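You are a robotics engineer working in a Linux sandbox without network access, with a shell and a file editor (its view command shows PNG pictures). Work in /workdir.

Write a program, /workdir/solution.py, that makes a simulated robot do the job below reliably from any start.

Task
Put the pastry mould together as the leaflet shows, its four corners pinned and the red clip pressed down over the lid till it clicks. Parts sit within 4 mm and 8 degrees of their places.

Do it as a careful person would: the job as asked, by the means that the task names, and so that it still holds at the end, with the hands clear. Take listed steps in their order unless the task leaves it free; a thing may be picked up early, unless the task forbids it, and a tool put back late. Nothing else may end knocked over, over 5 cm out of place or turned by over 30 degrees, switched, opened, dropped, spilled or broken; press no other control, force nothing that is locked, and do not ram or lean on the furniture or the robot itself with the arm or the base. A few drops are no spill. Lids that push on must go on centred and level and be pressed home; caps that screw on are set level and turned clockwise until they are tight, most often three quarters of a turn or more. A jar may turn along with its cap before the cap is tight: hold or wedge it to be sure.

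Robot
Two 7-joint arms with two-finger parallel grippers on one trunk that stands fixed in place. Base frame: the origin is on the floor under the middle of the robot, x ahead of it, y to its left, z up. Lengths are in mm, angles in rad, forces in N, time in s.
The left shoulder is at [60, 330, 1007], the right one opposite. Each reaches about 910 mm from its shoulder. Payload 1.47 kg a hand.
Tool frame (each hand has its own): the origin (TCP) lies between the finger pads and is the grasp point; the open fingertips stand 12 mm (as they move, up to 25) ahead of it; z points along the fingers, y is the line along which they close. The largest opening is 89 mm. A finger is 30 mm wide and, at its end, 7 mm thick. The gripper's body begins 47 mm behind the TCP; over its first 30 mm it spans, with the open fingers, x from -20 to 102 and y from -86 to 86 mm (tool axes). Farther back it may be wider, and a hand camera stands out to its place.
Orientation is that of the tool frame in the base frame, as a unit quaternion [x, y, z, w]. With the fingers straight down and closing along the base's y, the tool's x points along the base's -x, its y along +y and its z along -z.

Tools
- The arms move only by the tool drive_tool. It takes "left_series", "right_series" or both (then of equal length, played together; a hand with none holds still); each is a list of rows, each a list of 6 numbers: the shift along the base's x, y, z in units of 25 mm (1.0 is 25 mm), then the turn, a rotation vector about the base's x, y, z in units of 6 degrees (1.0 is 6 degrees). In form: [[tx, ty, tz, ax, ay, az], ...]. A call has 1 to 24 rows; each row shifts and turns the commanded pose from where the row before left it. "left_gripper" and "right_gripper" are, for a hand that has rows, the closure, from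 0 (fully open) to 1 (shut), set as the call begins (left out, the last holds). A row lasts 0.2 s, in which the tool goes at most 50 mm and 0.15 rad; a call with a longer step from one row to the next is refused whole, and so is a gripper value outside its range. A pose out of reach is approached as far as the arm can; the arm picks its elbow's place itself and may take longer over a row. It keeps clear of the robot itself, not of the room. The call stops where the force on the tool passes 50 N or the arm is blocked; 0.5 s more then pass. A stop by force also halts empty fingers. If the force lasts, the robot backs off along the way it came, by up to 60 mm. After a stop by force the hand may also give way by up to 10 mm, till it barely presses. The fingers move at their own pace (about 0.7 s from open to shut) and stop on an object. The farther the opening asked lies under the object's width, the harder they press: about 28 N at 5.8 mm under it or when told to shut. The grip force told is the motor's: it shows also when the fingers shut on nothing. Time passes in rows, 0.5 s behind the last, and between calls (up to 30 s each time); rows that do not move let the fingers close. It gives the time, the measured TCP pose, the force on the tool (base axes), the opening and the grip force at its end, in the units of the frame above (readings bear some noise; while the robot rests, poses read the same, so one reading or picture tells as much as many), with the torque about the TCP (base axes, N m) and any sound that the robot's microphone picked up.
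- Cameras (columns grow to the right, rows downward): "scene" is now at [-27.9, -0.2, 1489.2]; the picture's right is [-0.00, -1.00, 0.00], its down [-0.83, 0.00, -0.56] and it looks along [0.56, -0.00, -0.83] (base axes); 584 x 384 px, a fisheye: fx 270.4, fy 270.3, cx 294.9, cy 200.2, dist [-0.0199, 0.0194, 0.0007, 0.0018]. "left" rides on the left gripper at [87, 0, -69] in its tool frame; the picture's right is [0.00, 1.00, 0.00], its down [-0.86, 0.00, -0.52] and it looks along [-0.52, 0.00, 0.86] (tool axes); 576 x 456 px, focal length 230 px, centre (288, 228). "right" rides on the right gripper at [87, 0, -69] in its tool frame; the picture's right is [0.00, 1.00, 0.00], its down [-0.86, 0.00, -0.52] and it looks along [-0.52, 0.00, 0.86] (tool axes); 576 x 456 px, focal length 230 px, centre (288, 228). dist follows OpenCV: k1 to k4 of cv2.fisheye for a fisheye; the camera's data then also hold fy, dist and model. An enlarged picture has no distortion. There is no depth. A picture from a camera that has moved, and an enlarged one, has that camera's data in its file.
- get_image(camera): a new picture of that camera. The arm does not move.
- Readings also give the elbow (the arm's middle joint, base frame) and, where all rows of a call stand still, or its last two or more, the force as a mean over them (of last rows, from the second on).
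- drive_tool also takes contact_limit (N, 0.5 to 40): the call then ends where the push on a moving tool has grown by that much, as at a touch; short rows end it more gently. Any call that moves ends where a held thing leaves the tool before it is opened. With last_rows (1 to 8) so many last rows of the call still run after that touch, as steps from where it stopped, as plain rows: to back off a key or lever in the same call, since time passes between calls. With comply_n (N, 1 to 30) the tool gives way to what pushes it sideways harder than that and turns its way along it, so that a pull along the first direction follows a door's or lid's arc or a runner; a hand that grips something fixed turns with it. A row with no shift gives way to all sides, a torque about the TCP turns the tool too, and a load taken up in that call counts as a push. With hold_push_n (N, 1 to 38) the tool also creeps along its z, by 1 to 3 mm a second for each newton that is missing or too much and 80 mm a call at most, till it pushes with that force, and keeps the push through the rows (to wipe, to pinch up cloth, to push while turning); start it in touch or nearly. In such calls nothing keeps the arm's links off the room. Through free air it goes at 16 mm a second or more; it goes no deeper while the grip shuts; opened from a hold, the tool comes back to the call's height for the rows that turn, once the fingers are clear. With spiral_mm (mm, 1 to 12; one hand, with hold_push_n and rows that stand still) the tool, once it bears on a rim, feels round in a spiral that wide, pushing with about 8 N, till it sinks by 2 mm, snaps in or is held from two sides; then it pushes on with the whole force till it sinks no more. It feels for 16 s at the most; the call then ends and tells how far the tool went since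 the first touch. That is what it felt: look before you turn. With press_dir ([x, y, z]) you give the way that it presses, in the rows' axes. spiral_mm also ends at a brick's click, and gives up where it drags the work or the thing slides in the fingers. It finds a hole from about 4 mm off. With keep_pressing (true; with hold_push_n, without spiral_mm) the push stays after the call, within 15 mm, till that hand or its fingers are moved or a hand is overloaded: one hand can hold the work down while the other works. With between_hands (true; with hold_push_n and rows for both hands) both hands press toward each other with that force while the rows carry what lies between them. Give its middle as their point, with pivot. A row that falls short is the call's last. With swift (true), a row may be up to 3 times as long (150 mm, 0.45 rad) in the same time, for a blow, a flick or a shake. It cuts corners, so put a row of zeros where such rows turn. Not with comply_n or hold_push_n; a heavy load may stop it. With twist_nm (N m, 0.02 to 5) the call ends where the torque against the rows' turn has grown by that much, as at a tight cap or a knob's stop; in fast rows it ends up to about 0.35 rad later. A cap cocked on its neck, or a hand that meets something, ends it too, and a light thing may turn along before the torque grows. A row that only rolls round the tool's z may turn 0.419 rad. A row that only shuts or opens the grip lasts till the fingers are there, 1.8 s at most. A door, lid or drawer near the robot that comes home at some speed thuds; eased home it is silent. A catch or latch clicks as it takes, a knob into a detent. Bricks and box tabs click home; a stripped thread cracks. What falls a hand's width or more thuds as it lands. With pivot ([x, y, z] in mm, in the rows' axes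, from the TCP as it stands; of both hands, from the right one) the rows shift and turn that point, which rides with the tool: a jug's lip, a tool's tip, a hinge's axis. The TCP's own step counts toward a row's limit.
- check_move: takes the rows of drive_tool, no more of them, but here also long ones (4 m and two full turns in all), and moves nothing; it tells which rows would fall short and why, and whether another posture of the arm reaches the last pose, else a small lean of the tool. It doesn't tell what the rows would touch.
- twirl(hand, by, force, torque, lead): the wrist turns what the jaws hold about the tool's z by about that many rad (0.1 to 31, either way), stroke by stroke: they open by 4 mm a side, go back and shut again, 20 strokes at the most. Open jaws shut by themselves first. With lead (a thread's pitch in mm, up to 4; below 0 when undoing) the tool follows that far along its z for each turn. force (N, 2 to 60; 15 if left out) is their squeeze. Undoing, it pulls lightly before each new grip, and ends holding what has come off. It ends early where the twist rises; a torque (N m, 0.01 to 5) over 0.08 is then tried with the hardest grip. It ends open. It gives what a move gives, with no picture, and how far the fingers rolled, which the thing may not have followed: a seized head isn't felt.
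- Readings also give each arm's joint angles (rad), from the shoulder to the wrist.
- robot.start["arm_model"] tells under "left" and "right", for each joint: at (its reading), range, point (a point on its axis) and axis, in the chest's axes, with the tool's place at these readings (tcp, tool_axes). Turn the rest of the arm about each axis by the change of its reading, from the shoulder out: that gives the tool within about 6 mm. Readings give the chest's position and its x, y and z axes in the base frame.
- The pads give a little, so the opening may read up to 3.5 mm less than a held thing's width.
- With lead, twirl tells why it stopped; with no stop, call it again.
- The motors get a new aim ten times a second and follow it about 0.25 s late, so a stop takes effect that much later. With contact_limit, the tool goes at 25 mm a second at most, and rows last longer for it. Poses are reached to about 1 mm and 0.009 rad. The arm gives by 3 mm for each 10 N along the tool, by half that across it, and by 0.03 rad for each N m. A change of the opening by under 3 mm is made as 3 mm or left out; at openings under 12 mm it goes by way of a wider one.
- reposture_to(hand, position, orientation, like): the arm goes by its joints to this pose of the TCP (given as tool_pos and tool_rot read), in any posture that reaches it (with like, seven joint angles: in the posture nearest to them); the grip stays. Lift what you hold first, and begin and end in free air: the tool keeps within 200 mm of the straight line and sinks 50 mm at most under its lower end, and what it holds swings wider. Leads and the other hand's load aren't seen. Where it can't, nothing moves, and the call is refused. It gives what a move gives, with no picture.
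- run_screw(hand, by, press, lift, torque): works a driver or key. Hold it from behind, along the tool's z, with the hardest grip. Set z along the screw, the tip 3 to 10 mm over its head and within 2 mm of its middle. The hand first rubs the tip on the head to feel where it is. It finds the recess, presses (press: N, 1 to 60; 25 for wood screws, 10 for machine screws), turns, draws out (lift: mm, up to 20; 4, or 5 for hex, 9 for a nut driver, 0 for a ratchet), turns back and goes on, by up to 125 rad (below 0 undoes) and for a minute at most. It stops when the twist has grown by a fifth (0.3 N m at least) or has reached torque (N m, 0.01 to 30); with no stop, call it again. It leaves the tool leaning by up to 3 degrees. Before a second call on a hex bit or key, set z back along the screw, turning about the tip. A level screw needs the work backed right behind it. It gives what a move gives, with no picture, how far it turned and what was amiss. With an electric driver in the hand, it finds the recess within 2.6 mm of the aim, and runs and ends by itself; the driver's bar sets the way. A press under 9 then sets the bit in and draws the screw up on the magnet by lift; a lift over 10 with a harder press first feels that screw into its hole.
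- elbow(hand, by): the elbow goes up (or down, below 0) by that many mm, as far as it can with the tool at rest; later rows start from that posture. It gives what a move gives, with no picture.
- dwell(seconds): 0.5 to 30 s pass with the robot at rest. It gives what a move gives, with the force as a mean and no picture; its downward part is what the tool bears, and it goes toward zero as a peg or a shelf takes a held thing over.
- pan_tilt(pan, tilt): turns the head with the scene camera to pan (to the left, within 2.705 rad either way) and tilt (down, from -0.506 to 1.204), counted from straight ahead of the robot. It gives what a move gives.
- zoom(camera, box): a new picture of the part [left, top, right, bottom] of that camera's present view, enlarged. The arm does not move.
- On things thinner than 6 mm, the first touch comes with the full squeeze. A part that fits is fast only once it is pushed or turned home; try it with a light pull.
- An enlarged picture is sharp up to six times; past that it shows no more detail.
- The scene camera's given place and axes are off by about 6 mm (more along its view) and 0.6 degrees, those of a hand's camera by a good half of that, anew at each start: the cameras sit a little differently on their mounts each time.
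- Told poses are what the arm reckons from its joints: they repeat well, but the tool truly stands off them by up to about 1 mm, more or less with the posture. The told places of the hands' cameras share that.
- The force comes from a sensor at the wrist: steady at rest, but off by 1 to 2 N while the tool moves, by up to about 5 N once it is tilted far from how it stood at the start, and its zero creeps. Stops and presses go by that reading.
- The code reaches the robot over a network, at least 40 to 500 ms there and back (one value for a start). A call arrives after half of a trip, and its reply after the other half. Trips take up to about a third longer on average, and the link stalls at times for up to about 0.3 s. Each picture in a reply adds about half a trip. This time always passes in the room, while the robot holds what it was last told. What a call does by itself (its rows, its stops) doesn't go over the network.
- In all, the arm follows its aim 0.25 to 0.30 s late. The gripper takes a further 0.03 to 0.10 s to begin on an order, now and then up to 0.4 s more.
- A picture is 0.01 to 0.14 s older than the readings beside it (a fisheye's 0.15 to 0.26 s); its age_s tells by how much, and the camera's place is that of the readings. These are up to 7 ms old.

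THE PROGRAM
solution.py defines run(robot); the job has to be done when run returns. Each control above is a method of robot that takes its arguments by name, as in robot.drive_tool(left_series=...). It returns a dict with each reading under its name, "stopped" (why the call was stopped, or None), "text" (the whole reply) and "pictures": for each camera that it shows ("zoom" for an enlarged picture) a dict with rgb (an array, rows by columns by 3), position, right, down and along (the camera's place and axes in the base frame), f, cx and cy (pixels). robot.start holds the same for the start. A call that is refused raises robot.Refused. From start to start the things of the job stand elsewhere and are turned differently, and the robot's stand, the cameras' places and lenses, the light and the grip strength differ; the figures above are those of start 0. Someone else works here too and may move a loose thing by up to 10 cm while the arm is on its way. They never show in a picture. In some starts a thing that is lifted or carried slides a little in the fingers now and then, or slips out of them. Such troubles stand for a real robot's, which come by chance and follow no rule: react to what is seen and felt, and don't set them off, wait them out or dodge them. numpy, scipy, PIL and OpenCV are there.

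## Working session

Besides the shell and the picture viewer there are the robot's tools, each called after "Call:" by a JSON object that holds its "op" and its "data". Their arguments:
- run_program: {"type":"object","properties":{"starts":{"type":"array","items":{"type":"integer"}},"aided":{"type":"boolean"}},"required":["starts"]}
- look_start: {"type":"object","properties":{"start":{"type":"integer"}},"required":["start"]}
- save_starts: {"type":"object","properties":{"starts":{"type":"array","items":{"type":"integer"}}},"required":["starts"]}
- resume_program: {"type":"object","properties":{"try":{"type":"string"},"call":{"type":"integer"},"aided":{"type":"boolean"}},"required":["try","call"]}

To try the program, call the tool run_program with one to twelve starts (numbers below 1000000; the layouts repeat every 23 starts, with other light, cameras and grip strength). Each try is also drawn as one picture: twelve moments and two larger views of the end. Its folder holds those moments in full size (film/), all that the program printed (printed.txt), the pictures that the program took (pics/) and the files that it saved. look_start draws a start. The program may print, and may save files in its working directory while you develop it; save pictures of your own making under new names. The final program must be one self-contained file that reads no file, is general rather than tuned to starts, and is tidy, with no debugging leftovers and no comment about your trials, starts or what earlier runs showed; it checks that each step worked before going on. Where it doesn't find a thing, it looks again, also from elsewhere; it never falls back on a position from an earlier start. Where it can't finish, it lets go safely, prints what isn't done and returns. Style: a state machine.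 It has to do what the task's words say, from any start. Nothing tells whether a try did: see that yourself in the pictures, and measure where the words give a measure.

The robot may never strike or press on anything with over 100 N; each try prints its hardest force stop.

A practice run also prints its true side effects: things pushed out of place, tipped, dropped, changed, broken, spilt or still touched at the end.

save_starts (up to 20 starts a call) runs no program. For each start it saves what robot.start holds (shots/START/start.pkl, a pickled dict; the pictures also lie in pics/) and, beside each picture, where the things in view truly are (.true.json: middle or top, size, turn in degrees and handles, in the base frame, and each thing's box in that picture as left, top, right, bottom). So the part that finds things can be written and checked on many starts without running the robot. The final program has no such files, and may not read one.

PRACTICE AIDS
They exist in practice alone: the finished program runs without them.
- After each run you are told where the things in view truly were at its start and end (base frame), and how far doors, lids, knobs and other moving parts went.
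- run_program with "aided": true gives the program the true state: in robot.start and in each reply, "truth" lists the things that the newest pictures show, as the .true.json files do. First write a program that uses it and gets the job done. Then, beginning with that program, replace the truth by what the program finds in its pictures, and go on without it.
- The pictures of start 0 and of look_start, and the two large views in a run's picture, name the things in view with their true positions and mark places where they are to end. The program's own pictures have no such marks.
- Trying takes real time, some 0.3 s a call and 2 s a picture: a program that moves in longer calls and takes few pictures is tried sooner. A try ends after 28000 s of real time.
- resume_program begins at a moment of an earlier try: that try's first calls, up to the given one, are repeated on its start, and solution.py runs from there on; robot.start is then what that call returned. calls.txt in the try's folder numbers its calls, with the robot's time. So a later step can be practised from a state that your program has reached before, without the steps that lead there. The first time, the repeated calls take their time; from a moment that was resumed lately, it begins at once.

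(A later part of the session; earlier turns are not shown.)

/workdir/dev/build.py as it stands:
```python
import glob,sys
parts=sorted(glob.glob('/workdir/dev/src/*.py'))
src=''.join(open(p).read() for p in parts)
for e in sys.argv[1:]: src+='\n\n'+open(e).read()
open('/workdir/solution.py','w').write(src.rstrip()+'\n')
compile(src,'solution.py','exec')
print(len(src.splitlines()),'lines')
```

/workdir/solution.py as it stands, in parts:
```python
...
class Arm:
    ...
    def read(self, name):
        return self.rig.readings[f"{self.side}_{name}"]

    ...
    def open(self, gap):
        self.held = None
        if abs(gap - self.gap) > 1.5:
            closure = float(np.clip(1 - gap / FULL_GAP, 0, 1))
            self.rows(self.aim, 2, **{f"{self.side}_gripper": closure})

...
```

```bash
cd /workdir; cat dev/src/00_base.py; sed -n 140,310p dev/src/20_shapes.py
```

```text
"""Put the pastry mould together as its leaflet shows.

Lengths are in mm, angles in rad unless a name says degrees, and poses are 4x4 matrices
in the robot's base frame.
"""
import collections
import functools
import itertools
import math

import cv2
import numpy as np
from scipy import ndimage
from scipy.sparse import csgraph
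from scipy.spatial.transform import Rotation

# ---------------------------------------------------------------- poses

X, Y, Z = np.eye(3)
DEG = math.pi / 180


def pose(p=(0, 0, 0), rot=None):
    T = np.eye(4)
    T[:3, 3] = p
    if rot is not None:
        T[:3, :3] = rot
    return T


def spin(vector):
    return Rotation.from_rotvec(vector).as_matrix()


def turn(axis, degrees):
    return pose(rot=spin(np.asarray(axis, float) * degrees * DEG))


def rotvec(rot):
    return Rotation.from_matrix(rot).as_rotvec()


def inv(T):
    return pose(-T[:3, :3].T @ T[:3, 3], T[:3, :3].T)


def apply(T, points):
    return np.asarray(points, float) @ T[:3, :3].T + T[:3, 3]


def shifted(T, by):
    return pose(by) @ T


def unit(v):
    return v / (np.linalg.norm(v, axis=-1, keepdims=True) + 1e-12)


def tilt_of(T):
    return math.acos(np.clip(T[2, 2], -1, 1)) / DEG


def frame(p, y, z):
    """The pose at p with the given z axis, its y axis as near to y as can be."""
    z = unit(np.asarray(z, float))
    x = unit(np.cross(y, z))
    return pose(p, np.column_stack([x, np.cross(z, x), z]))


def apart(A, B):
    """Distance in mm and angle in degrees between two poses."""
    return (float(np.linalg.norm(A[:3, 3] - B[:3, 3])),
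            float(np.linalg.norm(rotvec(A[:3, :3].T @ B[:3, :3]))) / DEG)


def downward(p, yaw, lean=0.0):
    """A tool pose with the fingers down and the camera looking toward yaw (degrees)."""
    return pose(p) @ turn(Z, yaw) @ turn(Y, 180 - lean)


        return Edges(self.rows[keep], self.weight[keep], self.inner[keep])


class Shape:
    """A rigid part. symmetry is the turn about z (degrees) that leaves it the same; 0: any."""

    def __init__(self, name, solids, symmetry=360, step=2.5, marks=()):
        self.name, self.solids, self.symmetry, self.step = name, solids, symmetry, step
        self.bulk = Bulk([(self, np.eye(4))])
        self.drawn = [solid for solid in solids + list(marks) if solid.trust > 0]
        rows = [solid.edges(step) for solid in self.drawn]
        self.rims = np.concatenate(rows)
        self.trust = np.repeat([solid.trust for solid in self.drawn], [len(r) for r in rows])
        self.inner = np.repeat([solid.inner for solid in self.drawn], [len(r) for r in rows])
        self.skin = np.concatenate([solid.skin(2 * step) for solid in solids])
        painted = [solid for solid in solids if solid.colour]
        rows = [solid.faces(2 * step) for solid in painted]
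        self.faces = np.concatenate(rows)
        self.paint = np.repeat([COLOURS.index(solid.colour) for solid in painted],
                               [len(r) for r in rows])
        low, high = self.skin.min(0), self.skin.max(0)
        self.centre, self.half = (low + high) / 2, (high - low) / 2
        self.radius = np.linalg.norm(self.half)

    def outline(self, eye):
        """The edges that show from the eye."""
        facing = np.einsum("nij,nj->ni", self.rims[:, 2:], unit(eye - self.rims[:, 0])) > 0.03
        faces = facing.sum(1)
        parts = [(np.stack([self.rims[:, 0], self.rims[:, 1], self.rims[:, 2:].sum(1)], 1),
                  self.trust * np.array([0, 1, 0.5])[faces], np.where(faces == 1, self.inner, -1))]
        for solid in self.drawn:
            if solid.radii is not None and solid.half[2] > 2:
                rows = solid.flanks(eye, self.step)
                parts.append((rows, np.full(len(rows), solid.trust), np.full(len(rows), solid.inner)))
        edges = Edges(*(np.concatenate(column) for column in zip(*parts)))
        edges = edges.only(edges.weight > 0)
        return edges.only(~self.bulk.hides(edges.points, eye))

    def patches(self, eye, up):
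        """Points and colours of the faces that show from the eye; steel mirrors unless it faces up."""
        points, normals = self.faces[:, 0], self.faces[:, 1]
        keep = (normals * unit(eye - points)).sum(1) > 0.4
        keep &= (self.paint != COLOURS.index("steel")) | (normals @ up > 0.7)
        keep[keep] = ~self.bulk.hides(points[keep], eye)
        return points[keep], self.paint[keep]


def wall_shape(name, half, foot, knuckle):
    """x runs along the wall and y toward its ribbed side, which faces out of the mould."""
    solids = [box(half, 1.5, (2.5, 70), "steel"), box(foot, 7, (0, 3), "steel", 0.7)]
    for side in (-1, 1):
        centre = (side * (half + 8.5), 6.5)
        solids.append(cone(*centre, knuckle, (5.75, 5.75), "steel", bores=((1, 3.3), (-1, 3.3))))
        web = pose((*centre, 0)) @ turn(Z, 90 - side * 63)
        solids.append(box((-14, -4), 1.5, (knuckle[0] + 1, knuckle[1] - 1), None, 0, web))
    return Shape(name, solids)


def mirrored(x, y, z, colour, trust):
    return [box(np.multiply(x, s), np.multiply(y, t), z, colour, trust)
            for s in (-1, 1) for t in (-1, 1)]


WORKTOP, FLOOR, WALL_HEIGHT, BOARD_HEIGHT = 740.0, 7, 70, 12
LONG = wall_shape("long wall", 88, 80, (14.5, 31.5))
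SHORT = wall_shape("short wall", 33, 24, (48.7, 66))
SOLE = Shape("sole", [box(118, 64, (0, 6.1), "black"), box(81.5, 26.5, (6.1, 11.4), "black", 0.3)]
             + [box((s * 98.5, s * 101.5), 24, (6.1, 10.4), None, 0.15) for s in (-1, 1)]
             + mirrored((20, 80), (43.5, 46.5), (6.1, 10.4), None, 0.15)
             + mirrored((9.2, 13.2), (47, 56.5), (6.1, 12), None, 0.15), 180, 3)
LID = Shape("lid", [box(89, 37, (6.3, 9), "steel"), box(31.7, 5.4, (9, 23), "black")]
            + [box(86.5, (s * 29.5, s * 31.7), (0, 6.3), None, 0.3) for s in (-1, 1)]
            + [box((s * 84.3, s * 86.5), 29.5, (0, 6.3), None, 0.3) for s in (-1, 1)], 180,
            marks=[cone(s * 60, 0, (6.3, 9), (8.2, 8.2), trust=0.7) for s in (-1, 1)])
CLIP = Shape("clip", [box(8, 52.5, (87.5, 90.5), "red"), box(7, 13.8, (90.5, 106.5), "black")]
             + [box(8, (s * 49.5, s * 52.5), (0, 87.5), "red") for s in (-1, 1)], 180)
PIN = Shape("pin", [cone(0, 0, (56.2, 79.6), (5.35, 5.35), "gold"), cone(0, 0, (2.5, 56.2), (2, 2)),
                    cone(0, 0, (0, 2.5), (0.6, 2), trust=0.3)], 0, 1.5)
CHIMNEY = Shape("chimney", [cone(0, 0, (14, 36), (12, 13.5), "white", bores=((1, 10.4),)),
                            cone(0, 0, (2.5, 14), (7.3, 7.3), "white", 0.7),
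                            cone(0, 0, (0, 2.5), (5.5, 7.3), None, 0.5, ((-1, 4),))], 0, 1.5)
WALL_BOARD = Shape("wall board", [box(130, 135, (0, 11), "green")], 180, 4)
LID_BOARD = Shape("lid board", [box(130, 135, (0, 11), "green")]
                  + [cone(x, 5, (12, 44), (9, 9), trust=0.5) for x in (-98, -53, -8, 37)]
                  + [cone(x, -70, (12, 19), (12, 12), None, 0.5, ((1, 8.3),)) for x in (-95, -31)]
                  + [box(3, 7, (12, 25), None, 0.3, pose((85 + x, -55 + y, 0)))
                     for x in (-12, 12) for y in (-51, 51)], step=4)
LEAFLET = Shape("leaflet", [box(210, (-2, 150), (-30, 282), None, 0, turn(X, -20)),
                            box(210, (-3, -2), (0, 60), "white", 0, turn(X, -20)),
                            box(210, (-22, -8), (-1, 0), "wood", 0)]
                + [box((s * 225, s * 245), (0, 70), (-1, 0), "wood", 0) for s in (-1, 1)],
                step=5, marks=[box(210, (-4, -3.4), (0, 1))])

HOLES = {LONG: [(-96.5, 6.5, 23), (96.5, 6.5, 23)], SHORT: [(-41.5, 6.5, 57.3), (41.5, 6.5, 57.3)],
         LID: [(-60, 0, 5), (60, 0, 5)]}

FULL_GAP = 88.8


def tip_ahead(gap):
    """How far the fingertips stand ahead of the TCP at this opening."""
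    return float(np.interp(gap, (0, 10, 27, 40, 53, 62, 71, 80, 89),
                           (24.5, 25.1, 25.3, 24.5, 22.8, 21, 18.8, 15.9, 12.3)))


class Outfit:
    """A piece of the robot: solids, and points on them with the margin that each should keep."""

    def __init__(self, groups):
        self.solids = [solid for solids, _, _ in groups for solid in solids]
        skins = [np.concatenate([solid.skin(step) for solid in solids]) for solids, step, _ in groups]
        self.skin = np.concatenate(skins)
        self.margin = np.repeat([margin for _, _, margin in groups], [len(skin) for skin in skins])
        self.bulk = Bulk([(self, np.eye(4))])
        self.centre = (self.skin.min(0) + self.skin.max(0)) / 2
        self.half = self.skin.max(0) - self.centre


@functools.lru_cache(None)
def hand_shape(gap):
    """The gripper in its tool frame, at an opening of whole millimetres."""
    tip, side = tip_ahead(gap), gap / 2
    pads, links = [], []
    for s in (-1, 1):
        pads.append(box(15, (s * side, s * (side + 6.5)), (tip - 37, tip)))
        links += [box(9, (s * (side + 3), s * (side + 14)), (tip - 48, tip - 10)),
                  box(15, (s * min(side + 3, 25), s * (side + 22)), (-60, tip - 37)),
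                  box(9, (s * (side + 3), s * (56 + gap / 3)), (-80, tip - 54))]
    body = [box(24, 52, (-80, -47)), box(40, 56, (-150, -80)), box((70, 104), 15, (-88, -54)),
            box((30, 90), 7, (-130, -88)), box((-58, -30), 18, (-120, -74)),
            cone(0, 0, (-290, -150), (52, 52))]
    return Outfit([(pads, 4.5, 0.0), (links, 7, 1.0), (body, 13, 6.0)])


FOREARM = Outfit([([cone(0, 0, (-50, 400), (62, 62))], 40, 0.0)])
UPPER_ARM = Outfit([([cone(0, 0, (-50, 350), (62, 62))], 40, 0.0)])
UNSEEN = Outfit([([box((250, 1100), 800, (0, 135)), box((790, 1100), 800, (0, 270))], 400, 0.0)])


class Thing:
    """A shape at a pose."""

    def __init__(self, shape, T):
        self.shape, self.T = shape, T

    @property
    def centre(self):
        return apply(self.T, self.shape.centre)

    @property
    def skin(self):
        return apply(self.T, self.shape.skin)


def bulk_of(things, count=None):
    return Bulk([(thing.shape, thing.T) for thing in things], count)


def distances(points, things, far=40.0):
    """Each point's distance from the nearest of the things, up to far."""
    result = np.full(len(points), far)
    for thing in things:
        local = apply(inv(thing.T), points)
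        near = (np.abs(local - thing.shape.centre) < thing.shape.half + far).all(1)
        if near.any():
            result[near] = np.minimum(result[near], thing.shape.bulk.distance(local[near]))
    return result
```

```bash
cd /workdir; cat dev/src/30_fit.py
```

```text
# ---------------------------------------------------------------- pictures and fitting

SLOPE_UNIT = np.float32(1 / 20000)


def step_pose(d):
    return pose(d[:3], spin(d[3:]))


def pose_of(picture):
    axes = np.column_stack([picture["right"], picture["down"], picture["along"]])
    return pose(picture["position"], Rotation.from_matrix(axes).as_matrix())


def ramp(value, none, full):
    return np.clip((value - none) / (full - none), 0, 1)


class Mount:
    """How a camera truly sits, against where it is said to sit."""

    def __init__(self, spread_mm, spread_degrees):
        self.error = np.zeros(6)
        self.spread = np.repeat([spread_mm, spread_degrees * DEG], 3)
        self.wood = None

    def balance(self, views, table):
        """Take the worktop's colour in these pictures as this camera's reference."""
        grid = np.stack(np.meshgrid(np.arange(350, 850, 10), np.arange(-450, 650, 10), table), -1)
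        tones = []
        for view in views:
            pixels = view.project(grid.reshape(-1, 3))[0]
            tones.append(view.sample(view.tone(), pixels[None])[0][view.inside(pixels)])
        tones = np.concatenate(tones)
        warm = tones[(tones[:, 1] > 0.03) & (tones[:, 2] < -0.12)]
        self.wood = np.median(warm[warm[:, 0] > np.percentile(warm[:, 0], 80) - 0.5], 0)


class View:
    """A picture without distortion, with the hands as they stood when it was taken."""

    def __init__(self, picture, mount, hands):
        self.rgb, self.mount, self.hands = picture["rgb"], mount, hands
        self.f, self.middle = picture["f"], np.array([picture["cx"], picture["cy"]])
        self.told = pose_of(picture)
        self.error = np.zeros(6)
        self.cover = bulk_of(hands)
        light = np.log(self.rgb.astype(np.float32) + 25)
        light = cv2.GaussianBlur(light, (0, 0), 0.9)
        self.slopes = [cv2.Sobel(light, cv2.CV_32F, *d, scale=1 / 8 / SLOPE_UNIT).astype(np.int16)
                       for d in ((1, 0), (0, 1))]

    @property
    def T(self):
        return self.told @ step_pose(self.mount.error + self.error)

    def tone(self):
        """Brightness, redness and blueness on a logarithmic scale."""
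        light = np.log(cv2.GaussianBlur(self.rgb, (0, 0), 1).astype(np.float32) + 10)
        return light @ np.float32([[1 / 3, 1, 0], [1 / 3, -1, -1], [1 / 3, 0, 1]])

    def grain(self):
        """For each pixel, the squared slope as a vector at twice the slope's angle."""
        gx, gy = (slope * SLOPE_UNIT for slope in self.slopes)
        return np.dstack([(gx * gx - gy * gy).sum(2), 2 * (gx * gy).sum(2)])

    def colours(self):
        """How well each pixel goes with each of COLOURS, from 0 to 255."""
        bright, red, blue = np.moveaxis(self.tone() - self.mount.wood, 2, 0)
        grey = ramp(blue, 0.04, 0.14) * ramp(red, -0.4, -0.3) * ramp(red, 0.25, 0.12)
        maps = [ramp(np.abs(red), 0.2, 0.12) * ramp(np.abs(blue), 0.22, 0.14) * ramp(bright, -0.9, -0.6),
                ramp(red, -0.22, -0.33), ramp(red, 0.3, 0.5), ramp(blue, -0.12, -0.3),
                grey * ramp(bright, -0.25, -0.65), grey * ramp(bright, -0.9, -0.6),
                grey * ramp(bright, -0.8, -0.45)]
        return (255 * np.array(maps)).astype(np.uint8)

    def project(self, points):
        q = apply(inv(self.T), points)
        return self.middle + self.f * q[..., :2] / np.maximum(q[..., 2:], 1), q

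    def inside(self, pixels, border=3):
        return ((pixels > border) & (pixels < np.array(self.rgb.shape[1::-1]) - 1 - border)).all(-1)

    def sample(self, image, pixels):
        return cv2.remap(image, pixels.astype(np.float32), None, cv2.INTER_LINEAR,
                         borderMode=cv2.BORDER_REPLICATE)

    def shows(self, thing):
        pixel, q = self.project(thing.centre)
        return q[2] > 10 and self.inside(pixel, -self.f * thing.shape.radius / q[2])

    def visible(self, thing, others):
        """The thing's edges in its own frame, less those that are out of sight."""
        eye = self.T[:3, 3]
        edges = thing.shape.outline(apply(inv(thing.T), eye))
        edges = edges.only(self.inside(self.project(apply(thing.T, edges.points))[0]))
        world = apply(thing.T, edges.points)
        return edges.only(~(self.cover.hides(world, eye, 0.8) | others.hides(world, eye)))

    def match(self, T, edges, reach):
        """Look across each edge point, as far as reach (mm), for the picture's own edge."""
        world = apply(T, edges.points)
        pixels, q = self.project(world)
        along, outward = (self.project(world + 0.1 * way @ T[:3, :3].T)[0] - pixels
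                          for way in (edges.tangents, edges.outward))
        scale = self.f / np.maximum(q[:, 2], 20)
        weight = edges.weight * np.minimum(1, np.linalg.norm(along, axis=1) * 10 / scale)
        along = unit(along)
        normal = along[:, ::-1] * (-1, 1)
        normal *= np.where((normal * outward).sum(1, keepdims=True) < 0, -1, 1)
        span = max(2.0, reach * np.median(scale))
        stride = max(0.5, span / 24)
        offsets = np.arange(-math.ceil(span / stride), math.ceil(span / stride) + 1) * stride
        probes = pixels[:, None] + offsets[:, None] * normal[:, None]
        gx, gy = (self.sample(slope, probes) * SLOPE_UNIT for slope in self.slopes)
        across = np.linalg.norm(gx * normal[:, :1, None] + gy * normal[:, 1:, None], axis=2)
        beside = np.linalg.norm(gx * along[:, :1, None] + gy * along[:, 1:, None], axis=2)
        edge = across[:, 1:-1]
        peak = (edge >= across[:, :-2]) & (edge > across[:, 2:]) & (edge > 1.7 * beside[:, 1:-1])
        firm = peak * edge ** 2 / (edge ** 2 + 0.035 ** 2)
        for colour in set(edges.inner) - {-1}:
            rows = edges.inner == colour
            inner, outer = (self.sample(self.colours[colour], probes[rows, 1:-1] + k * normal[rows, None])
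                            for k in (-2.5, 3))
            firm[rows] *= 0.15 + 0.85 * ramp(inner.astype(int) - outer, 0, 100)
        best = (firm * edge ** 0.3 * np.exp(-1.5 * (offsets[1:-1] / span) ** 2)).argmax(1)
        rows = np.arange(len(best))
        before, at, after = (across[rows, best + k] for k in range(3))
        shift = 0.5 * (before - after) / np.minimum(before - 2 * at + after, -1e-6)
        offset = offsets[best + 1] + stride * np.clip(shift, -0.5, 0.5)
        slope = np.column_stack([normal, -(normal * q[:, :2]).sum(1) / q[:, 2]]) * scale[:, None]
        return dict(offset=offset, firm=firm[rows, best], weight=weight, span=span, scale=scale,
                    slope=slope, q=q, world=world)


def cover_for(thing, others):
    """The other things that stand near enough to hide a part of this one."""
    return bulk_of([other for other in others if other is not thing
                    and np.linalg.norm(other.centre - thing.centre)
                    < other.shape.radius + thing.shape.radius + 60])


LOOSE = np.repeat([20.0, 20 * DEG], 3)
WOBBLE = np.repeat([0.5, 0.08 * DEG], 3)


def fit(views, things, reaches, spreads=None, others=(), calibrate=False, wobble=False):
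    """Move the things till their edges lie on those of the pictures.

    spreads gives for each thing how far it may be off (base axes, about its centre; a 6x6
    root of the covariance, six deviations, or None for a thing that stays). With calibrate
    the cameras' mounts are fitted too, with wobble each picture's own small error.
    """
    spreads = [LOOSE] * len(things) if spreads is None else spreads
    free = [(thing, s) for thing, s in zip(things, spreads) if s is not None]
    free += [(mount, mount.spread) for mount in {view.mount for view in views} if calibrate]
    free += [(view, WOBBLE) for view in views if wobble]
    slot = {id(item): slice(6 * k, 6 * k + 6) for k, (item, _) in enumerate(free)}
    prior, moved = np.zeros((6 * len(free),) * 2), np.zeros(6 * len(free))
    for item, s in free:
        root = np.linalg.inv(np.diag(s) if np.ndim(s) == 1 else s)
        prior[slot[id(item)], slot[id(item)]] = root.T @ root
        moved[slot[id(item)]] = getattr(item, "error", 0)
    pairs = []
    for count, reach in enumerate(reaches):
        if count % 3 == 0:
            pairs = []
            for thing in things:
                cover = cover_for(thing, (*things, *others))
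                pairs += [(thing, view, view.visible(thing, cover)) for view in views
                          if view.shows(thing)]
            pairs = [pair for pair in pairs if len(pair[2].points) > 5]
        if not pairs:
            return
        blocks = []
        for thing, view, edges in pairs:
            m = view.match(thing.T, edges, reach)
            J = np.zeros((len(m["q"]), len(moved)))
            push = m["slope"] @ view.T[:3, :3].T
            if id(thing) in slot:
                J[:, slot[id(thing)]] = np.hstack([push, np.cross(m["world"] - thing.centre, push)])
            for item in (view, view.mount):
                if id(item) in slot:
                    J[:, slot[id(item)]] = -np.hstack([m["slope"], np.cross(m["q"], m["slope"])])
            noise = np.hypot(0.7, 0.3 * m["scale"]) * 2.5
            blocks.append((J, m["offset"], m["weight"] * m["firm"] / noise ** 2,
                           np.full(len(J), max(0.8, m["span"] / 3))))
        J, offset, weight, width = (np.concatenate(column) for column in zip(*blocks))
        d = np.zeros(len(moved))
        for widen in (2.5, 1.5, 1, 1):
            w = weight / (1 + ((offset - J @ d) / (width * widen)) ** 2) ** 2
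            d = np.linalg.solve((J.T * w) @ J + prior, (J.T * w) @ offset - prior @ moved)
        moved += d
        for item, _ in free:
            part = d[slot[id(item)]]
            if isinstance(item, Thing):
                item.T = pose(item.centre) @ step_pose(part) @ pose(-item.centre) @ item.T
            else:
                item.error = item.error + part


def grid(pivot, axis, degrees, xs=(0,), ys=(0,), zs=(0,)):
    """Moves in the base frame: turns about the pivot's axis and shifts along its axes."""
    turns = np.array([turn(axis, a) for a in degrees])
    moves = np.repeat(turns[:, None], len(xs) * len(ys) * len(zs), 1)
    moves[..., :3, 3] = list(itertools.product(xs, ys, zs))
    return pivot @ moves.reshape(-1, 4, 4) @ inv(pivot)


def scan(views, thing, moves, others, count=3):
    """Of the poses that the moves lead to, a few distinct ones whose edges the pictures show best."""
    cover, score = cover_for(thing, others), np.zeros(len(moves))
    for view in (view for view in views if view.shows(thing)):
        edges = view.visible(thing, cover)
        if len(edges.points) > 5:
            edges = edges.only(np.linspace(0, len(edges.points) - 1, 120).astype(int))
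            ends = [apply(thing.T, edges.points + k * edges.tangents) for k in (0, 0.1)]
            for first in range(0, len(moves), 2000):
                some = moves[first:first + 2000]
                here, there = (view.project(end @ some[:, :3, :3].transpose(0, 2, 1) + some[:, None, :3, 3])[0]
                               for end in ends)
                u, v = np.moveaxis(unit(there - here), 2, 0)
                a, b = np.moveaxis(view.sample(view.grain, here), 2, 0)
                along = (a * (v * v - u * u) - b * 2 * u * v) / (np.hypot(a, b) + 0.04 ** 2)
                score[first:first + 2000] += ramp(along, 0.3, 1) @ edges.weight
    corners = apply(thing.T, thing.shape.centre + thing.shape.half * [[1, 1, 1], [-1, -1, -1], [1, -1, -1]])
    corners = corners @ moves[:, :3, :3].transpose(0, 2, 1) + moves[:, None, :3, 3]
    found = []
    for _ in range(count):
        best = score.argmax()
        found.append(moves[best] @ thing.T)
        score[np.linalg.norm(corners - corners[best], axis=2).max(1) < 2.5] = -1
    return found


def agreement(views, thing, others=(), slack=0.8):
    """The share of the thing's visible edges that the pictures show, and how much is visible."""
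    cover = cover_for(thing, others)
    found = total = 0.0
    for view in (view for view in views if view.shows(thing)):
        edges = view.visible(thing, cover)
        if len(edges.points) > 5:
            m = view.match(thing.T, edges, 2 * slack)
            near = np.exp(-0.5 * (m["offset"] / np.maximum(0.8, slack * m["scale"])) ** 2)
            found += (m["weight"] * m["firm"] * near).sum()
            total += m["weight"].sum()
    return found / (total + 5), total


def colouring(views, thing, others=()):
    """The mean share, over the thing's colours, of its visible faces that look as they should."""
    cover = cover_for(thing, others)
    found, total = np.zeros((2, len(COLOURS)))
    for view in (view for view in views if view.shows(thing)):
        eye = view.T[:3, 3]
        points, paint = thing.shape.patches(apply(inv(thing.T), eye), thing.T[2, :3])
        world = apply(thing.T, points)
        pixels = view.project(world)[0]
        keep = view.inside(pixels) & ~view.cover.hides(world, eye, 0.8) & ~cover.hides(world, eye)
        columns, rows = np.rint(pixels[keep]).astype(int).T
        np.add.at(found, paint[keep], view.colours[paint[keep], rows, columns] / 255)
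        np.add.at(total, paint[keep], 1)
    weight = np.minimum(total, 10)
    return (weight @ (found / np.maximum(total, 1)) + 0.5) / (weight.sum() + 1)
```

```bash
cd /workdir; cat dev/src/40_search.py
```

```text
# ---------------------------------------------------------------- searching the worktop

CELL, LEVEL, BINS, RIM = 2.5, 4.0, 12, 24
BOARDS = (WALL_BOARD, LID_BOARD)
BASES = (SOLE, *BOARDS)


def evidence(view, table):
    """Pictures of how firmly an edge of each level direction, or each colour, shows near a pixel."""
    power = np.hypot(view.grain[..., 0], view.grain[..., 1])
    angle = 0.5 * np.arctan2(view.grain[..., 1], view.grain[..., 0])
    nx, ny = np.cos(angle), np.sin(angle)
    v, u = np.indices(angle.shape, np.float32)
    ridge = np.ones(angle.shape, bool)
    for side in (-1, 1):
        ridge &= power >= view.sample(power, np.dstack([u + side * nx, v + side * ny]))
    T = view.T
    slant = -(nx * (u - view.middle[0]) + ny * (v - view.middle[1])) / view.f
    normal = np.dstack([nx, ny, slant]) @ T[:3, :3].T
    heading = np.arctan2(normal[..., 0], -normal[..., 1]) / math.pi * BINS
    firm = ridge * power / (power + 0.04 ** 2)
    scale = view.f * max(-T[2, 2], 0.5) / (T[2, 3] - table - 30)
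    disc = cv2.getStructuringElement(cv2.MORPH_ELLIPSE, (2 * round(2.2 * scale) + 1,) * 2)
    maps = []
    for b in range(BINS):
        off = np.abs((heading - b + BINS / 2) % BINS - BINS / 2)
        near = cv2.dilate((255 * firm * ramp(off, 1.5, 0.7)).astype(np.uint8), disc)
        clutter = cv2.blur(near, (round(24 * scale),) * 2)
        maps.append(cv2.subtract(near, clutter // 3 * 2))
    maps += [cv2.dilate(colour, disc) for colour in view.colours]
    clear = np.full(angle.shape, 255, np.uint8)
    for hand in view.hands:
        for solid in hand.shape.solids:
            pixels, q = view.project(apply(hand.T, solid.skin(100)))
            if q[:, 2].min() > 5:
                cv2.fillConvexPoly(clear, cv2.convexHull(pixels.astype(np.int32)), 0)
    clear = cv2.erode(clear, disc)
    maps = np.dstack(maps + [clear]) & clear[..., None]
    return [np.ascontiguousarray(maps[..., k:k + 4]) for k in range(0, maps.shape[2], 4)]


class Relief:
    """What several pictures agree on, over a piece of the worktop, level by level."""

    def __init__(self, views, table, low, high):
        self.views, self.table, self.low = views, table, np.array(low, float)
        self.size = np.ceil((np.array(high) - low) / CELL).astype(int)
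        self.maps = [evidence(view, table) for view in views]
        self.levels = {}

    def level(self, k):
        if k not in self.levels:
            nx, ny = self.size + 2 * RIM
            total = np.zeros((5, nx, ny, 4), np.uint16)
            for view, maps in zip(self.views, self.maps):
                into = inv(view.T)
                corner = apply(into, (*(self.low - RIM * CELL), self.table + k * LEVEL))
                lens = np.array([[view.f, 0, view.middle[0]], [0, view.f, view.middle[1]], [0, 0, 1]])
                H = lens @ np.column_stack([into[:3, 1] * CELL, into[:3, 0] * CELL, corner])
                for part, image in zip(total, maps):
                    part += cv2.warpPerspective(image, H, (ny, nx),
                                                flags=cv2.WARP_INVERSE_MAP | cv2.INTER_NEAREST)
            total = np.moveaxis(total, 3, 1).reshape(20, nx, ny)
            self.levels[k] = (total[:-1] * (255 / (total[-1] + np.float32(90)))).astype(np.uint8)
        return self.levels[k]

    def search(self, shape, rest, count):
        """The likeliest poses of the shape when it rests so, each with a score from 0 to 1."""
        points, headings, paints = features(shape, rest)
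        levels = [self.level(k) for k in np.rint(points[:, 2] / LEVEL).astype(int)]
        span = (shape.symmetry or 1) if abs(rest[2, 2]) > 0.99 else 360
        reach = np.hypot(points[:, 0], points[:, 1]).max()
        yaws = np.linspace(0, span, math.ceil(span / min(15, 4.5 / reach / DEG)), False)
        nx, ny = self.size
        best, best_yaw = np.zeros((nx, ny), np.uint16), np.zeros((nx, ny), np.float32)
        for yaw in yaws:
            cells = np.rint(apply(turn(Z, yaw), points)[:, :2] / CELL).astype(int) + RIM
            channels = np.where(paints < 0, np.rint((headings + yaw) / 180 * BINS) % BINS, BINS + paints)
            score = np.zeros((nx, ny), np.uint16)
            for level, channel, (i, j) in zip(levels, channels.astype(int), cells):
                part = level[channel, max(i, 0):max(i + nx, 0), max(j, 0):max(j + ny, 0)]
                score[max(-i, 0):, max(-j, 0):][:part.shape[0], :part.shape[1]] += part
            best_yaw[score > best] = yaw
            np.maximum(best, score, out=best)
        found, clear = [], round((120 if shape in BASES else min(22, 0.8 * reach)) / CELL)
        for _ in range(count):
            i, j = np.unravel_index(best.argmax(), best.shape)
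            place = pose((*(self.low + CELL * np.array([i, j])), self.table))
            found.append((best[i, j] / 255 / len(points), place @ turn(Z, best_yaw[i, j]) @ rest))
            best[max(i - clear, 0):i + clear + 1, max(j - clear, 0):j + clear + 1] = 0
        return found


def features(shape, rest):
    """Level edges and coloured faces of a resting shape that show from above."""
    edges, faces = [], []
    for eye in ((0, 0, 400), (150, 0, 400), (-150, 0, 400), (0, 150, 400), (0, -150, 400)):
        seen = shape.outline(apply(inv(rest), eye))
        points, tangents, weight = seen.points, seen.tangents @ rest[:3, :3].T, seen.weight
        edges.append(np.column_stack([apply(rest, points), np.arctan2(tangents[:, 1], tangents[:, 0]) / DEG,
                                      -np.ones(len(points)), weight * (np.abs(tangents[:, 2]) < 0.35)]))
        points, paints = shape.patches(apply(inv(rest), eye), rest[2, :3])
        faces.append(np.column_stack([apply(rest, points), np.zeros(len(points)), paints,
                                      1 / np.bincount(paints, minlength=1)[paints]]))
    rows = []
    for part, count in zip(map(np.concatenate, (edges, faces)), (30, 90) if shape is LEAFLET else (90, 30)):
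        steps = np.cumsum(part[:, 5])
        rows.append(part[np.searchsorted(steps, (np.arange(count) + 0.5) / count * steps[-1])])
    rows = np.concatenate(rows)
    return rows[:, :3], rows[:, 3], rows[:, 4]


def laid(shape, T, height=0):
    """The shape turned as T is, its middle over the origin and its lowest point at that height."""
    T = pose(rot=T[:3, :3]) @ pose(-shape.centre)
    return shifted(T, Z * (height - apply(T, shape.skin)[:, 2].min()))


def resting(shape, degrees, height=0):
    return laid(shape, turn(Y if shape is CLIP else X, degrees), height)


TIPS = {LONG: (0, 92, -90), SHORT: (0, 93, -86), CHIMNEY: (0, 40, 86, 180), PIN: (0, 90), LID: (0, 157, 180),
        CLIP: (0, 90)}


def rests(shape):
    """The ways in which the shape may rest on the worktop or on a board."""
    if shape in BOARDS:
        return [np.eye(4)]
    return [resting(shape, tip, height) for tip in TIPS.get(shape, (0,)) for height in (0, BOARD_HEIGHT)]


def leanings(shape):
    """The ways in which the shape may lean on something, or lie on top of the mould."""
    ways = []
    for tip in (0, 7, 14, 22) if shape is SOLE else range(0, 181, 18):
        span = (shape.symmetry or 1) * math.sin(tip * DEG) * (3 if shape is SOLE else 1)
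        for roll in np.linspace(0, shape.symmetry, math.ceil(span / 20 + 0.01), False):
            T = turn(X, tip) @ turn(Z, roll)
            ways.append(laid(shape, T, FLOOR))
            if apply(ways[-1], shape.centre)[2] < 35:
                ways += [laid(shape, T, height) for height in (40, 62, 80)]
    return ways


def squared(thing, rest, table):
    """The thing's pose, with the slope and the height that the rest gives it."""
    shape, up, now = thing.shape, rest[2, :3], thing.T[2, :3]
    if not shape.symmetry:
        up = np.array([*(math.hypot(*up[:2]) * unit(now[:2])), up[2]])
    elif shape.symmetry == 180 and up[:2] @ now[:2] < 0:
        up = up * (-1, -1, 1)
    axis = np.cross(up, now)
    rot = thing.T[:3, :3] @ spin(unit(axis) * math.atan2(np.linalg.norm(axis), up @ now))
    return pose((*thing.centre[:2], table + apply(rest, shape.centre)[2]), rot) @ pose(-shape.centre)


def levelled(T, before):
    """A round thing's pose, rolled so that its y axis is level if it lies, else as it was before."""
    return frame(T[:3, 3], np.cross(Z, T[:3, 2]) if 10 < tilt_of(T) < 170 else before[:3, 1], T[:3, 2])


def twins(shape, T):
    """The pose, and the one that looks much like it."""
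    if shape is LID and tilt_of(T) > 10:
        return [T, T @ pose((0, 0, 15.3)) @ turn(X, 180)]
    return [T, T @ turn(Z, 180)] if shape in (LONG, SHORT, LID_BOARD) else [T]


def shaken(thing):
    """Poses round the thing's own, from which a fit may get out of a rut."""
    shape, poses = thing.shape, []
    for T, k, way in itertools.product(twins(shape, thing.T), range(3), (-1, 1)):
        axis, arm = np.eye(3)[k], np.delete(shape.half, k).max()
        poses.append(T @ pose(way * 7 * axis))
        if shape.symmetry or k < 2:
            poses.append(T @ pose(shape.centre) @ turn(axis, way * min(20, 550 / arm)) @ pose(-shape.centre))
    return poses


SETTLE = (5, 4, 3, 2.5, 2, 1.5)
RESTING = np.array([8, 8, 4, 6 * DEG, 6 * DEG, 8 * DEG])
SQUARE = np.array([4, 4, 0.15, 0.15 * DEG, 0.15 * DEG, 4 * DEG])
FLAT = np.array([15, 15, 0.05, 0.01 * DEG, 0.01 * DEG, 10 * DEG])
PLAIN = 0.47


def merit(views, thing, others=()):
    """How well the pictures bear the thing out, from 0 to 1."""
    share, amount = agreement(views, thing, others)
    return share * (0.35 + 0.65 * colouring(views, thing, others)) * min(1, amount / 40)


def enough(shape):
    """The merit from which a thing is still believed; the bare mould's rim alone looks rather like the lid."""
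    return {PIN: 0.24, LID: 0.45}.get(shape, 0.3)


def sure(shape):
    """The merit from which a new find is believed."""
    return {CLIP: 0.3, PIN: 0.37, LONG: 0.43, LID: 0.5}.get(shape, 0.38)


def best_fit(views, shape, guesses, others, spread=None):
    """Each guess fitted to the pictures, as (merit, thing), the best first."""
    spread = (FLAT if shape in BOARDS else RESTING) if spread is None else spread
    tried = []
    for T in guesses:
        thing = Thing(shape, T)
        fit(views, [thing], SETTLE, [spread], others)
        tried.append((merit(views, thing, others), thing))
    return sorted(tried, key=lambda entry: -entry[0])


def refit(views, thing, moves, others, spread):
    """Fit the thing where it is thought to be, or after one of the moves if that is clearly better."""
    worth, fitted = best_fit(views, thing.shape, [thing.T], others, spread)[0]
    rival, moved = best_fit(views, thing.shape, scan(views, thing, moves, others), others, spread)[0]
    doubt = 0.04 + 4 / (agreement(views, moved, others)[1] + 1)
    if rival > max(worth + doubt, enough(thing.shape)):
        worth, fitted = rival, moved
    thing.T = fitted.T
    return worth


def settle(views, thing, others, table):
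    """A thing that seems to rest nearly flat is taken to rest flat, unless something gainsays it."""
    def distance(T):
        return abs(apply(T, thing.shape.centre)[2] - thing.centre[2]) / 5 + apart(T, thing.T)[1] / 10

    T = min((squared(thing, rest, table) for rest in rests(thing.shape)), key=distance)
    if thing.shape not in BOARDS and distance(T) < 1.3 + (thing.shape is SOLE):
        worth, flat = best_fit(views, thing.shape, [T], others, SQUARE)[0]
        bases = bulk_of([other for other in others if other.shape in BASES], 1)
        if (worth > (0.6 if thing.shape is PIN else 0.82) * merit(views, thing, others)
                and bases.distance(flat.skin).min() > -2.5):
            thing.T = flat.T
    if not thing.shape.symmetry:
        thing.T = levelled(thing.T, np.eye(4))


def same(one, two):
    """Whether two things of a shape are one and the same."""
    return np.median(distances(one.skin, [two])) < 2


def clashes(thing, others, table):
    """Whether the thing would stick in the worktop or take up another thing's room."""
    skin = thing.skin
    if skin[:, 2].min() < table + (7 if thing.shape is PIN and tilt_of(thing.T) < 20 else -5):
        return True
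    for other in others:
        gap = np.linalg.norm(other.centre - thing.centre)
        if gap < other.shape.radius + thing.shape.radius:
            if other.shape in BASES:
                if (bulk_of([other], 2 if other.shape is SOLE else 1).distance(skin + 3 * Z) < 0).mean() > 0.06:
                    return True
            elif (bulk_of([other], 1).distance(skin) < 4).mean() > 0.3 or gap < 10:
                return True
    return False


def credible(views, thing, others, table):
    """Whether the thing could be there, and enough of it would show to tell."""
    return (not clashes(thing, others, table)
            and agreement(views, thing, others)[1] > 0.25 * agreement(views, thing)[1])


def polish(views, shape, T, others, table):
    """The best fit near this pose; unless it is upright and plain, it is shaken till it gets no better."""
    worth, thing = best_fit(views, shape, twins(shape, T), others)[0]
    for _ in range(4):
        if shape in BOARDS or worth < 0.15 or worth > PLAIN and tilt_of(thing.T) < 2.5:
            break
        better = next(((rival, moved) for rival, moved in best_fit(views, shape, shaken(thing), others)
                       if rival > worth + 0.025 and credible(views, moved, others, table)), None)
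        if not better:
            break
        worth, thing = better
    return worth, thing


def find(relief, shape, count, known, ways, least, hints=()):
    """Up to count things of this shape and of the least merit that rest in one of these ways."""
    views, table, many = relief.views, relief.table, len(ways) > 8
    guesses = sorted((guess for rest in ways for guess in relief.search(shape, rest, 1 if many else count + 3)),
                     key=lambda guess: -guess[0])
    guesses = [T for _, T in guesses if not clashes(Thing(shape, T), known, table)]
    guesses = [twin for T in [*hints, *guesses[:5 * count + 3 + 20 * many]] for twin in twins(shape, T)]
    fitted, found = best_fit(views, shape, guesses, known), []
    while len(found) < count:
        others, tried, rivals = known + found, [], []
        for worth, thing in fitted:
            if (worth > 0.15 and len(tried) < 3 + 2 * many and all(max(apart(thing.T, T)) > 8 for T in tried)
                    and not clashes(thing, others, table)):
                tried.append(thing.T)
                worth, thing = polish(views, shape, thing.T, others, table)
                if worth > least and credible(views, thing, others, table):
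                    rivals.append((worth, thing))
                    if worth > PLAIN + 0.1 or worth > PLAIN and tilt_of(thing.T) < 2.5:
                        break
        if not rivals:
            break
        found.append(max(rivals, key=lambda rival: rival[0])[1])
        settle(views, found[-1], others, table)
    return found


def find_leaflet(relief):
    """The leaflet stands at the back, with bare wood before its foot."""
    return Thing(LEAFLET, relief.search(LEAFLET, np.eye(4), 1)[0][1])


class Worktop:
    """A map of the worktop."""

    def __init__(self, relief):
        level = relief.level(0)[BINS:, RIM:-RIM, RIM:-RIM]
        wood = ndimage.binary_opening(level[COLOURS.index("wood")] > 110, iterations=4)
        top = ndimage.binary_closing(np.pad(wood | (level[COLOURS.index("green")] > 128), 12), iterations=12)
        self.low = relief.low - 12 * CELL
        self.inside = ndimage.distance_transform_edt(ndimage.binary_fill_holes(top)) * CELL

    def lookup(self, chart, points):
        cells = (np.asarray(points)[..., :2] - self.low) / CELL
        return ndimage.map_coordinates(chart, np.moveaxis(cells, -1, 0), order=0)

    def inset(self, points):
        """How far the points lie inside the worktop's edges."""
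        return self.lookup(self.inside, points)

    def clearance(self, points, things):
        """How far the points lie from the ground that the things cover."""
        free = np.ones(self.inside.shape, np.uint8)
        for thing in things:
            cells = (thing.skin[:, 1::-1] - self.low[::-1]) / CELL
            cv2.fillConvexPoly(free, cv2.convexHull(np.rint(cells).astype(np.int32)), 0)
        return self.lookup(np.minimum(cv2.distanceTransform(free, cv2.DIST_L2, 5), 400) * CELL, points)
```

```bash
cd /workdir; for i in $(seq 1 56); do if [ $(wc -l < /tmp/mb2.txt) -ge 4 ]; then break; fi; sleep 10; done; cat /tmp/mb2.txt; awk 'length>118{print FILENAME": "FNR": "length}' dev/src/*.py; python3 -m pyflakes --version 2>&1 | head -1
```

```text
1_122: The mould is put together. MOCK seated 12/12 calls 562 244s  slips 1 troubles 3 bugs 0 coll 3 wrong 0 reach 0 follow 3/8 drop 0
4_123: The mould is put together. MOCK seated 12/12 calls 558 248s  slips 0 troubles 2 bugs 0 coll 4 wrong 0 reach 0 follow 3/5 drop 0
7_126: The mould is put together. MOCK seated 12/12 calls 476 198s  slips 0 troubles 0 bugs 0 coll 2 wrong 0 reach 0 follow 0/0 drop 0
19_128: The mould is put together. MOCK seated 12/12 calls 444 183s  slips 0 troubles 1 bugs 0 coll 3 wrong 0 reach 0 follow 0/0 drop 0
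python3.13: No module named pyflakes
```

```bash
cd /workdir; cat /tmp/mb2.txt; for d in 1_122 4_123 19_128; do echo == $d; grep -E 'TROUBLE|\*\* ' /tmp/mock/$d/log.txt | cut -c1-130 | head -24; done; grep -n "self.parked\|np.inf)\[min" dev/src/*.py | cut -c1-160
```

```text
1_122: The mould is put together. MOCK seated 12/12 calls 562 244s  slips 1 troubles 3 bugs 0 coll 3 wrong 0 reach 0 follow 3/8 drop 0
4_123: The mould is put together. MOCK seated 12/12 calls 558 248s  slips 0 troubles 2 bugs 0 coll 4 wrong 0 reach 0 follow 3/5 drop 0
7_126: The mould is put together. MOCK seated 12/12 calls 476 198s  slips 0 troubles 0 bugs 0 coll 2 wrong 0 reach 0 follow 0/0 drop 0
19_128: The mould is put together. MOCK seated 12/12 calls 444 183s  slips 0 troubles 1 bugs 0 coll 3 wrong 0 reach 0 follow 0/0 drop 0
== 1_122
  ** COLLISION 1.0
  ** slipped sole [448.7  -7.4 782. ] yaw 90.0 tilt 0.1
  ** now sole [438.3 -11.8 746. ] yaw 97.9 tilt 0.0
!! TROUBLE the sole slipped out of the left hand
  ** COLLISION 1.0
  ** sole moved sole [408.6 -11.3 746. ] yaw 89.7 tilt 0.0
  ** sole moved sole [425.6 -34.2 746. ] yaw 86.9 tilt 0.0
  ** COLLISION 1.0
  ** sole moved sole [423.1 -33.1 746. ] yaw 86.0 tilt 0.0
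  ** sole moved sole [412.8 -35.8 746. ] yaw 87.0 tilt 0.0
  ** sole followed sole [413.  -35.7 743.9] yaw -93.0 tilt 0.0 20.4 3.0
  ** sole moved sole [456. -49. 746.] yaw 69.2 tilt 0.0
!! TROUBLE the sole has left its place
  ** now pin [436.2 122.5 745.2] yaw -122.5 tilt 90.0
  ** sole moved sole [440.5 -71.6 746. ] yaw 69.3 tilt 0.0
  ** sole followed sole [455.9 -49.2 743.9] yaw -110.8 tilt 0.0 45.0 17.8
  ** sole moved sole [438.2 -74.5 746. ] yaw 70.5 tilt 0.0
  ** sole moved sole [432.8 -69.8 746. ] yaw 72.0 tilt 0.0
  ** now pin [519.6  -4.2 751.3] yaw -112.7 tilt 89.9
!! TROUBLE the pin is not seen in its place
  ** sole followed sole [432.7 -69.9 743.9] yaw -108.0 tilt 0.0 31.1 2.8
== 4_123
  ** COLLISION 1.0
  ** COLLISION 0.9
  ** sole moved sole [367.9 -49.6 746. ] yaw 88.9 tilt 0.0
  ** sole followed sole [368.  -49.5 743.8] yaw 88.8 tilt 0.0 9.7 1.1
  ** sole moved sole [393.4 -90.9 746. ] yaw 87.1 tilt 0.0
  ** sole moved sole [389.6 -91.6 746. ] yaw 86.7 tilt 0.0
!! TROUBLE the sole has left its place
  ** COLLISION 0.8
  ** sole followed sole [389.6 -91.7 743.9] yaw 86.6 tilt 0.0 47.4 2.2
  ** sole moved sole [ 361.8 -126.2  746. ] yaw 82.3 tilt 0.0
!! TROUBLE the sole has left its place
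  ** sole moved sole [ 374.4 -168.5  746. ] yaw 89.6 tilt 0.0
  ** COLLISION 1.0
  ** now pin [521.8 129.3 745.2] yaw 43.0 tilt 90.0
  ** sole followed sole [ 374.1 -168.6  743.9] yaw 89.5 tilt 0.0 78.5 2.9
== 19_128
  ** COLLISION 1.0
  ** COLLISION 0.8
  ** COLLISION 1.0
!! TROUBLE the chimney is stuck
  ** now chimney [ 410. -140.  758.] yaw -0.0 tilt 0.0
dev/src/50_robot.py:102:        self.parked = self.limbs(self.chain.postures([self.home])[0][0])
dev/src/60_plan.py:176:                pick.cost += cost + lean_of(tool) / 30 + 0.4 * abs(tool[0, 0]) + (0, 3, np.inf)[min(failures, 2)]
```

```bash
cd /workdir; python3 dev/build.py; python3 - <<'EOF'
import ast,re,collections
s=open('/workdir/solution.py').read(); t=ast.parse(s)
words=collections.Counter(re.findall(r'[A-Za-z_]\w*',s))
names=set()
for n in ast.walk(t):
    if isinstance(n,(ast.FunctionDef,ast.ClassDef)): names.add(n.name)
    if isinstance(n,ast.Name) and isinstance(n.ctx,ast.Store): names.add(n.id)
    if isinstance(n,ast.Attribute) and isinstance(n.ctx,ast.Store): names.add(n.attr)
    if isinstance(n,ast.arg): names.add(n.arg)
print('once:',[n for n in names if words[n]==1])
for f in ast.walk(t):
    if isinstance(f,ast.FunctionDef):
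        st={n.id for n in ast.walk(f) if isinstance(n,ast.Name) and isinstance(n.ctx,ast.Store)}|{a.arg for a in f.args.args}
        ld={n.id for n in ast.walk(f) if isinstance(n,ast.Name) and isinstance(n.ctx,ast.Load)}
        u=st-ld-{'_','self'}
        if u: print(f.name,u)
print(len(s.split('\n')),max(map(len,s.split('\n'))),re.findall(r'\bopen\(["\']|pickle|truth|_log',s), re.findall(r'\n{4,}',s).__len__())
EOF
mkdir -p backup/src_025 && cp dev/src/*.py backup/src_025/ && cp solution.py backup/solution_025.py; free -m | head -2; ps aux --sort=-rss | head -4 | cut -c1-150
```

```text
2421 lines
once: []
level {'part'}
2422 118 [] 0
               total        used        free      shared  buff/cache   available
Mem:            3984         332        3703          13         145        3652
USER       PID %CPU %MEM    VSZ   RSS TTY      STAT START   TIME COMMAND
root         1  0.3  0.3  67488 14748 ?        S<Ll Dec29   3:26 /process_api --firecracker-init --addr 0.0.0.0:2024 --max-ws-buffer-size 32768 --bloc
agent    17270  0.0  0.1   7112  4228 ?        R    08:16   0:00 ps aux --sort=-rss
```

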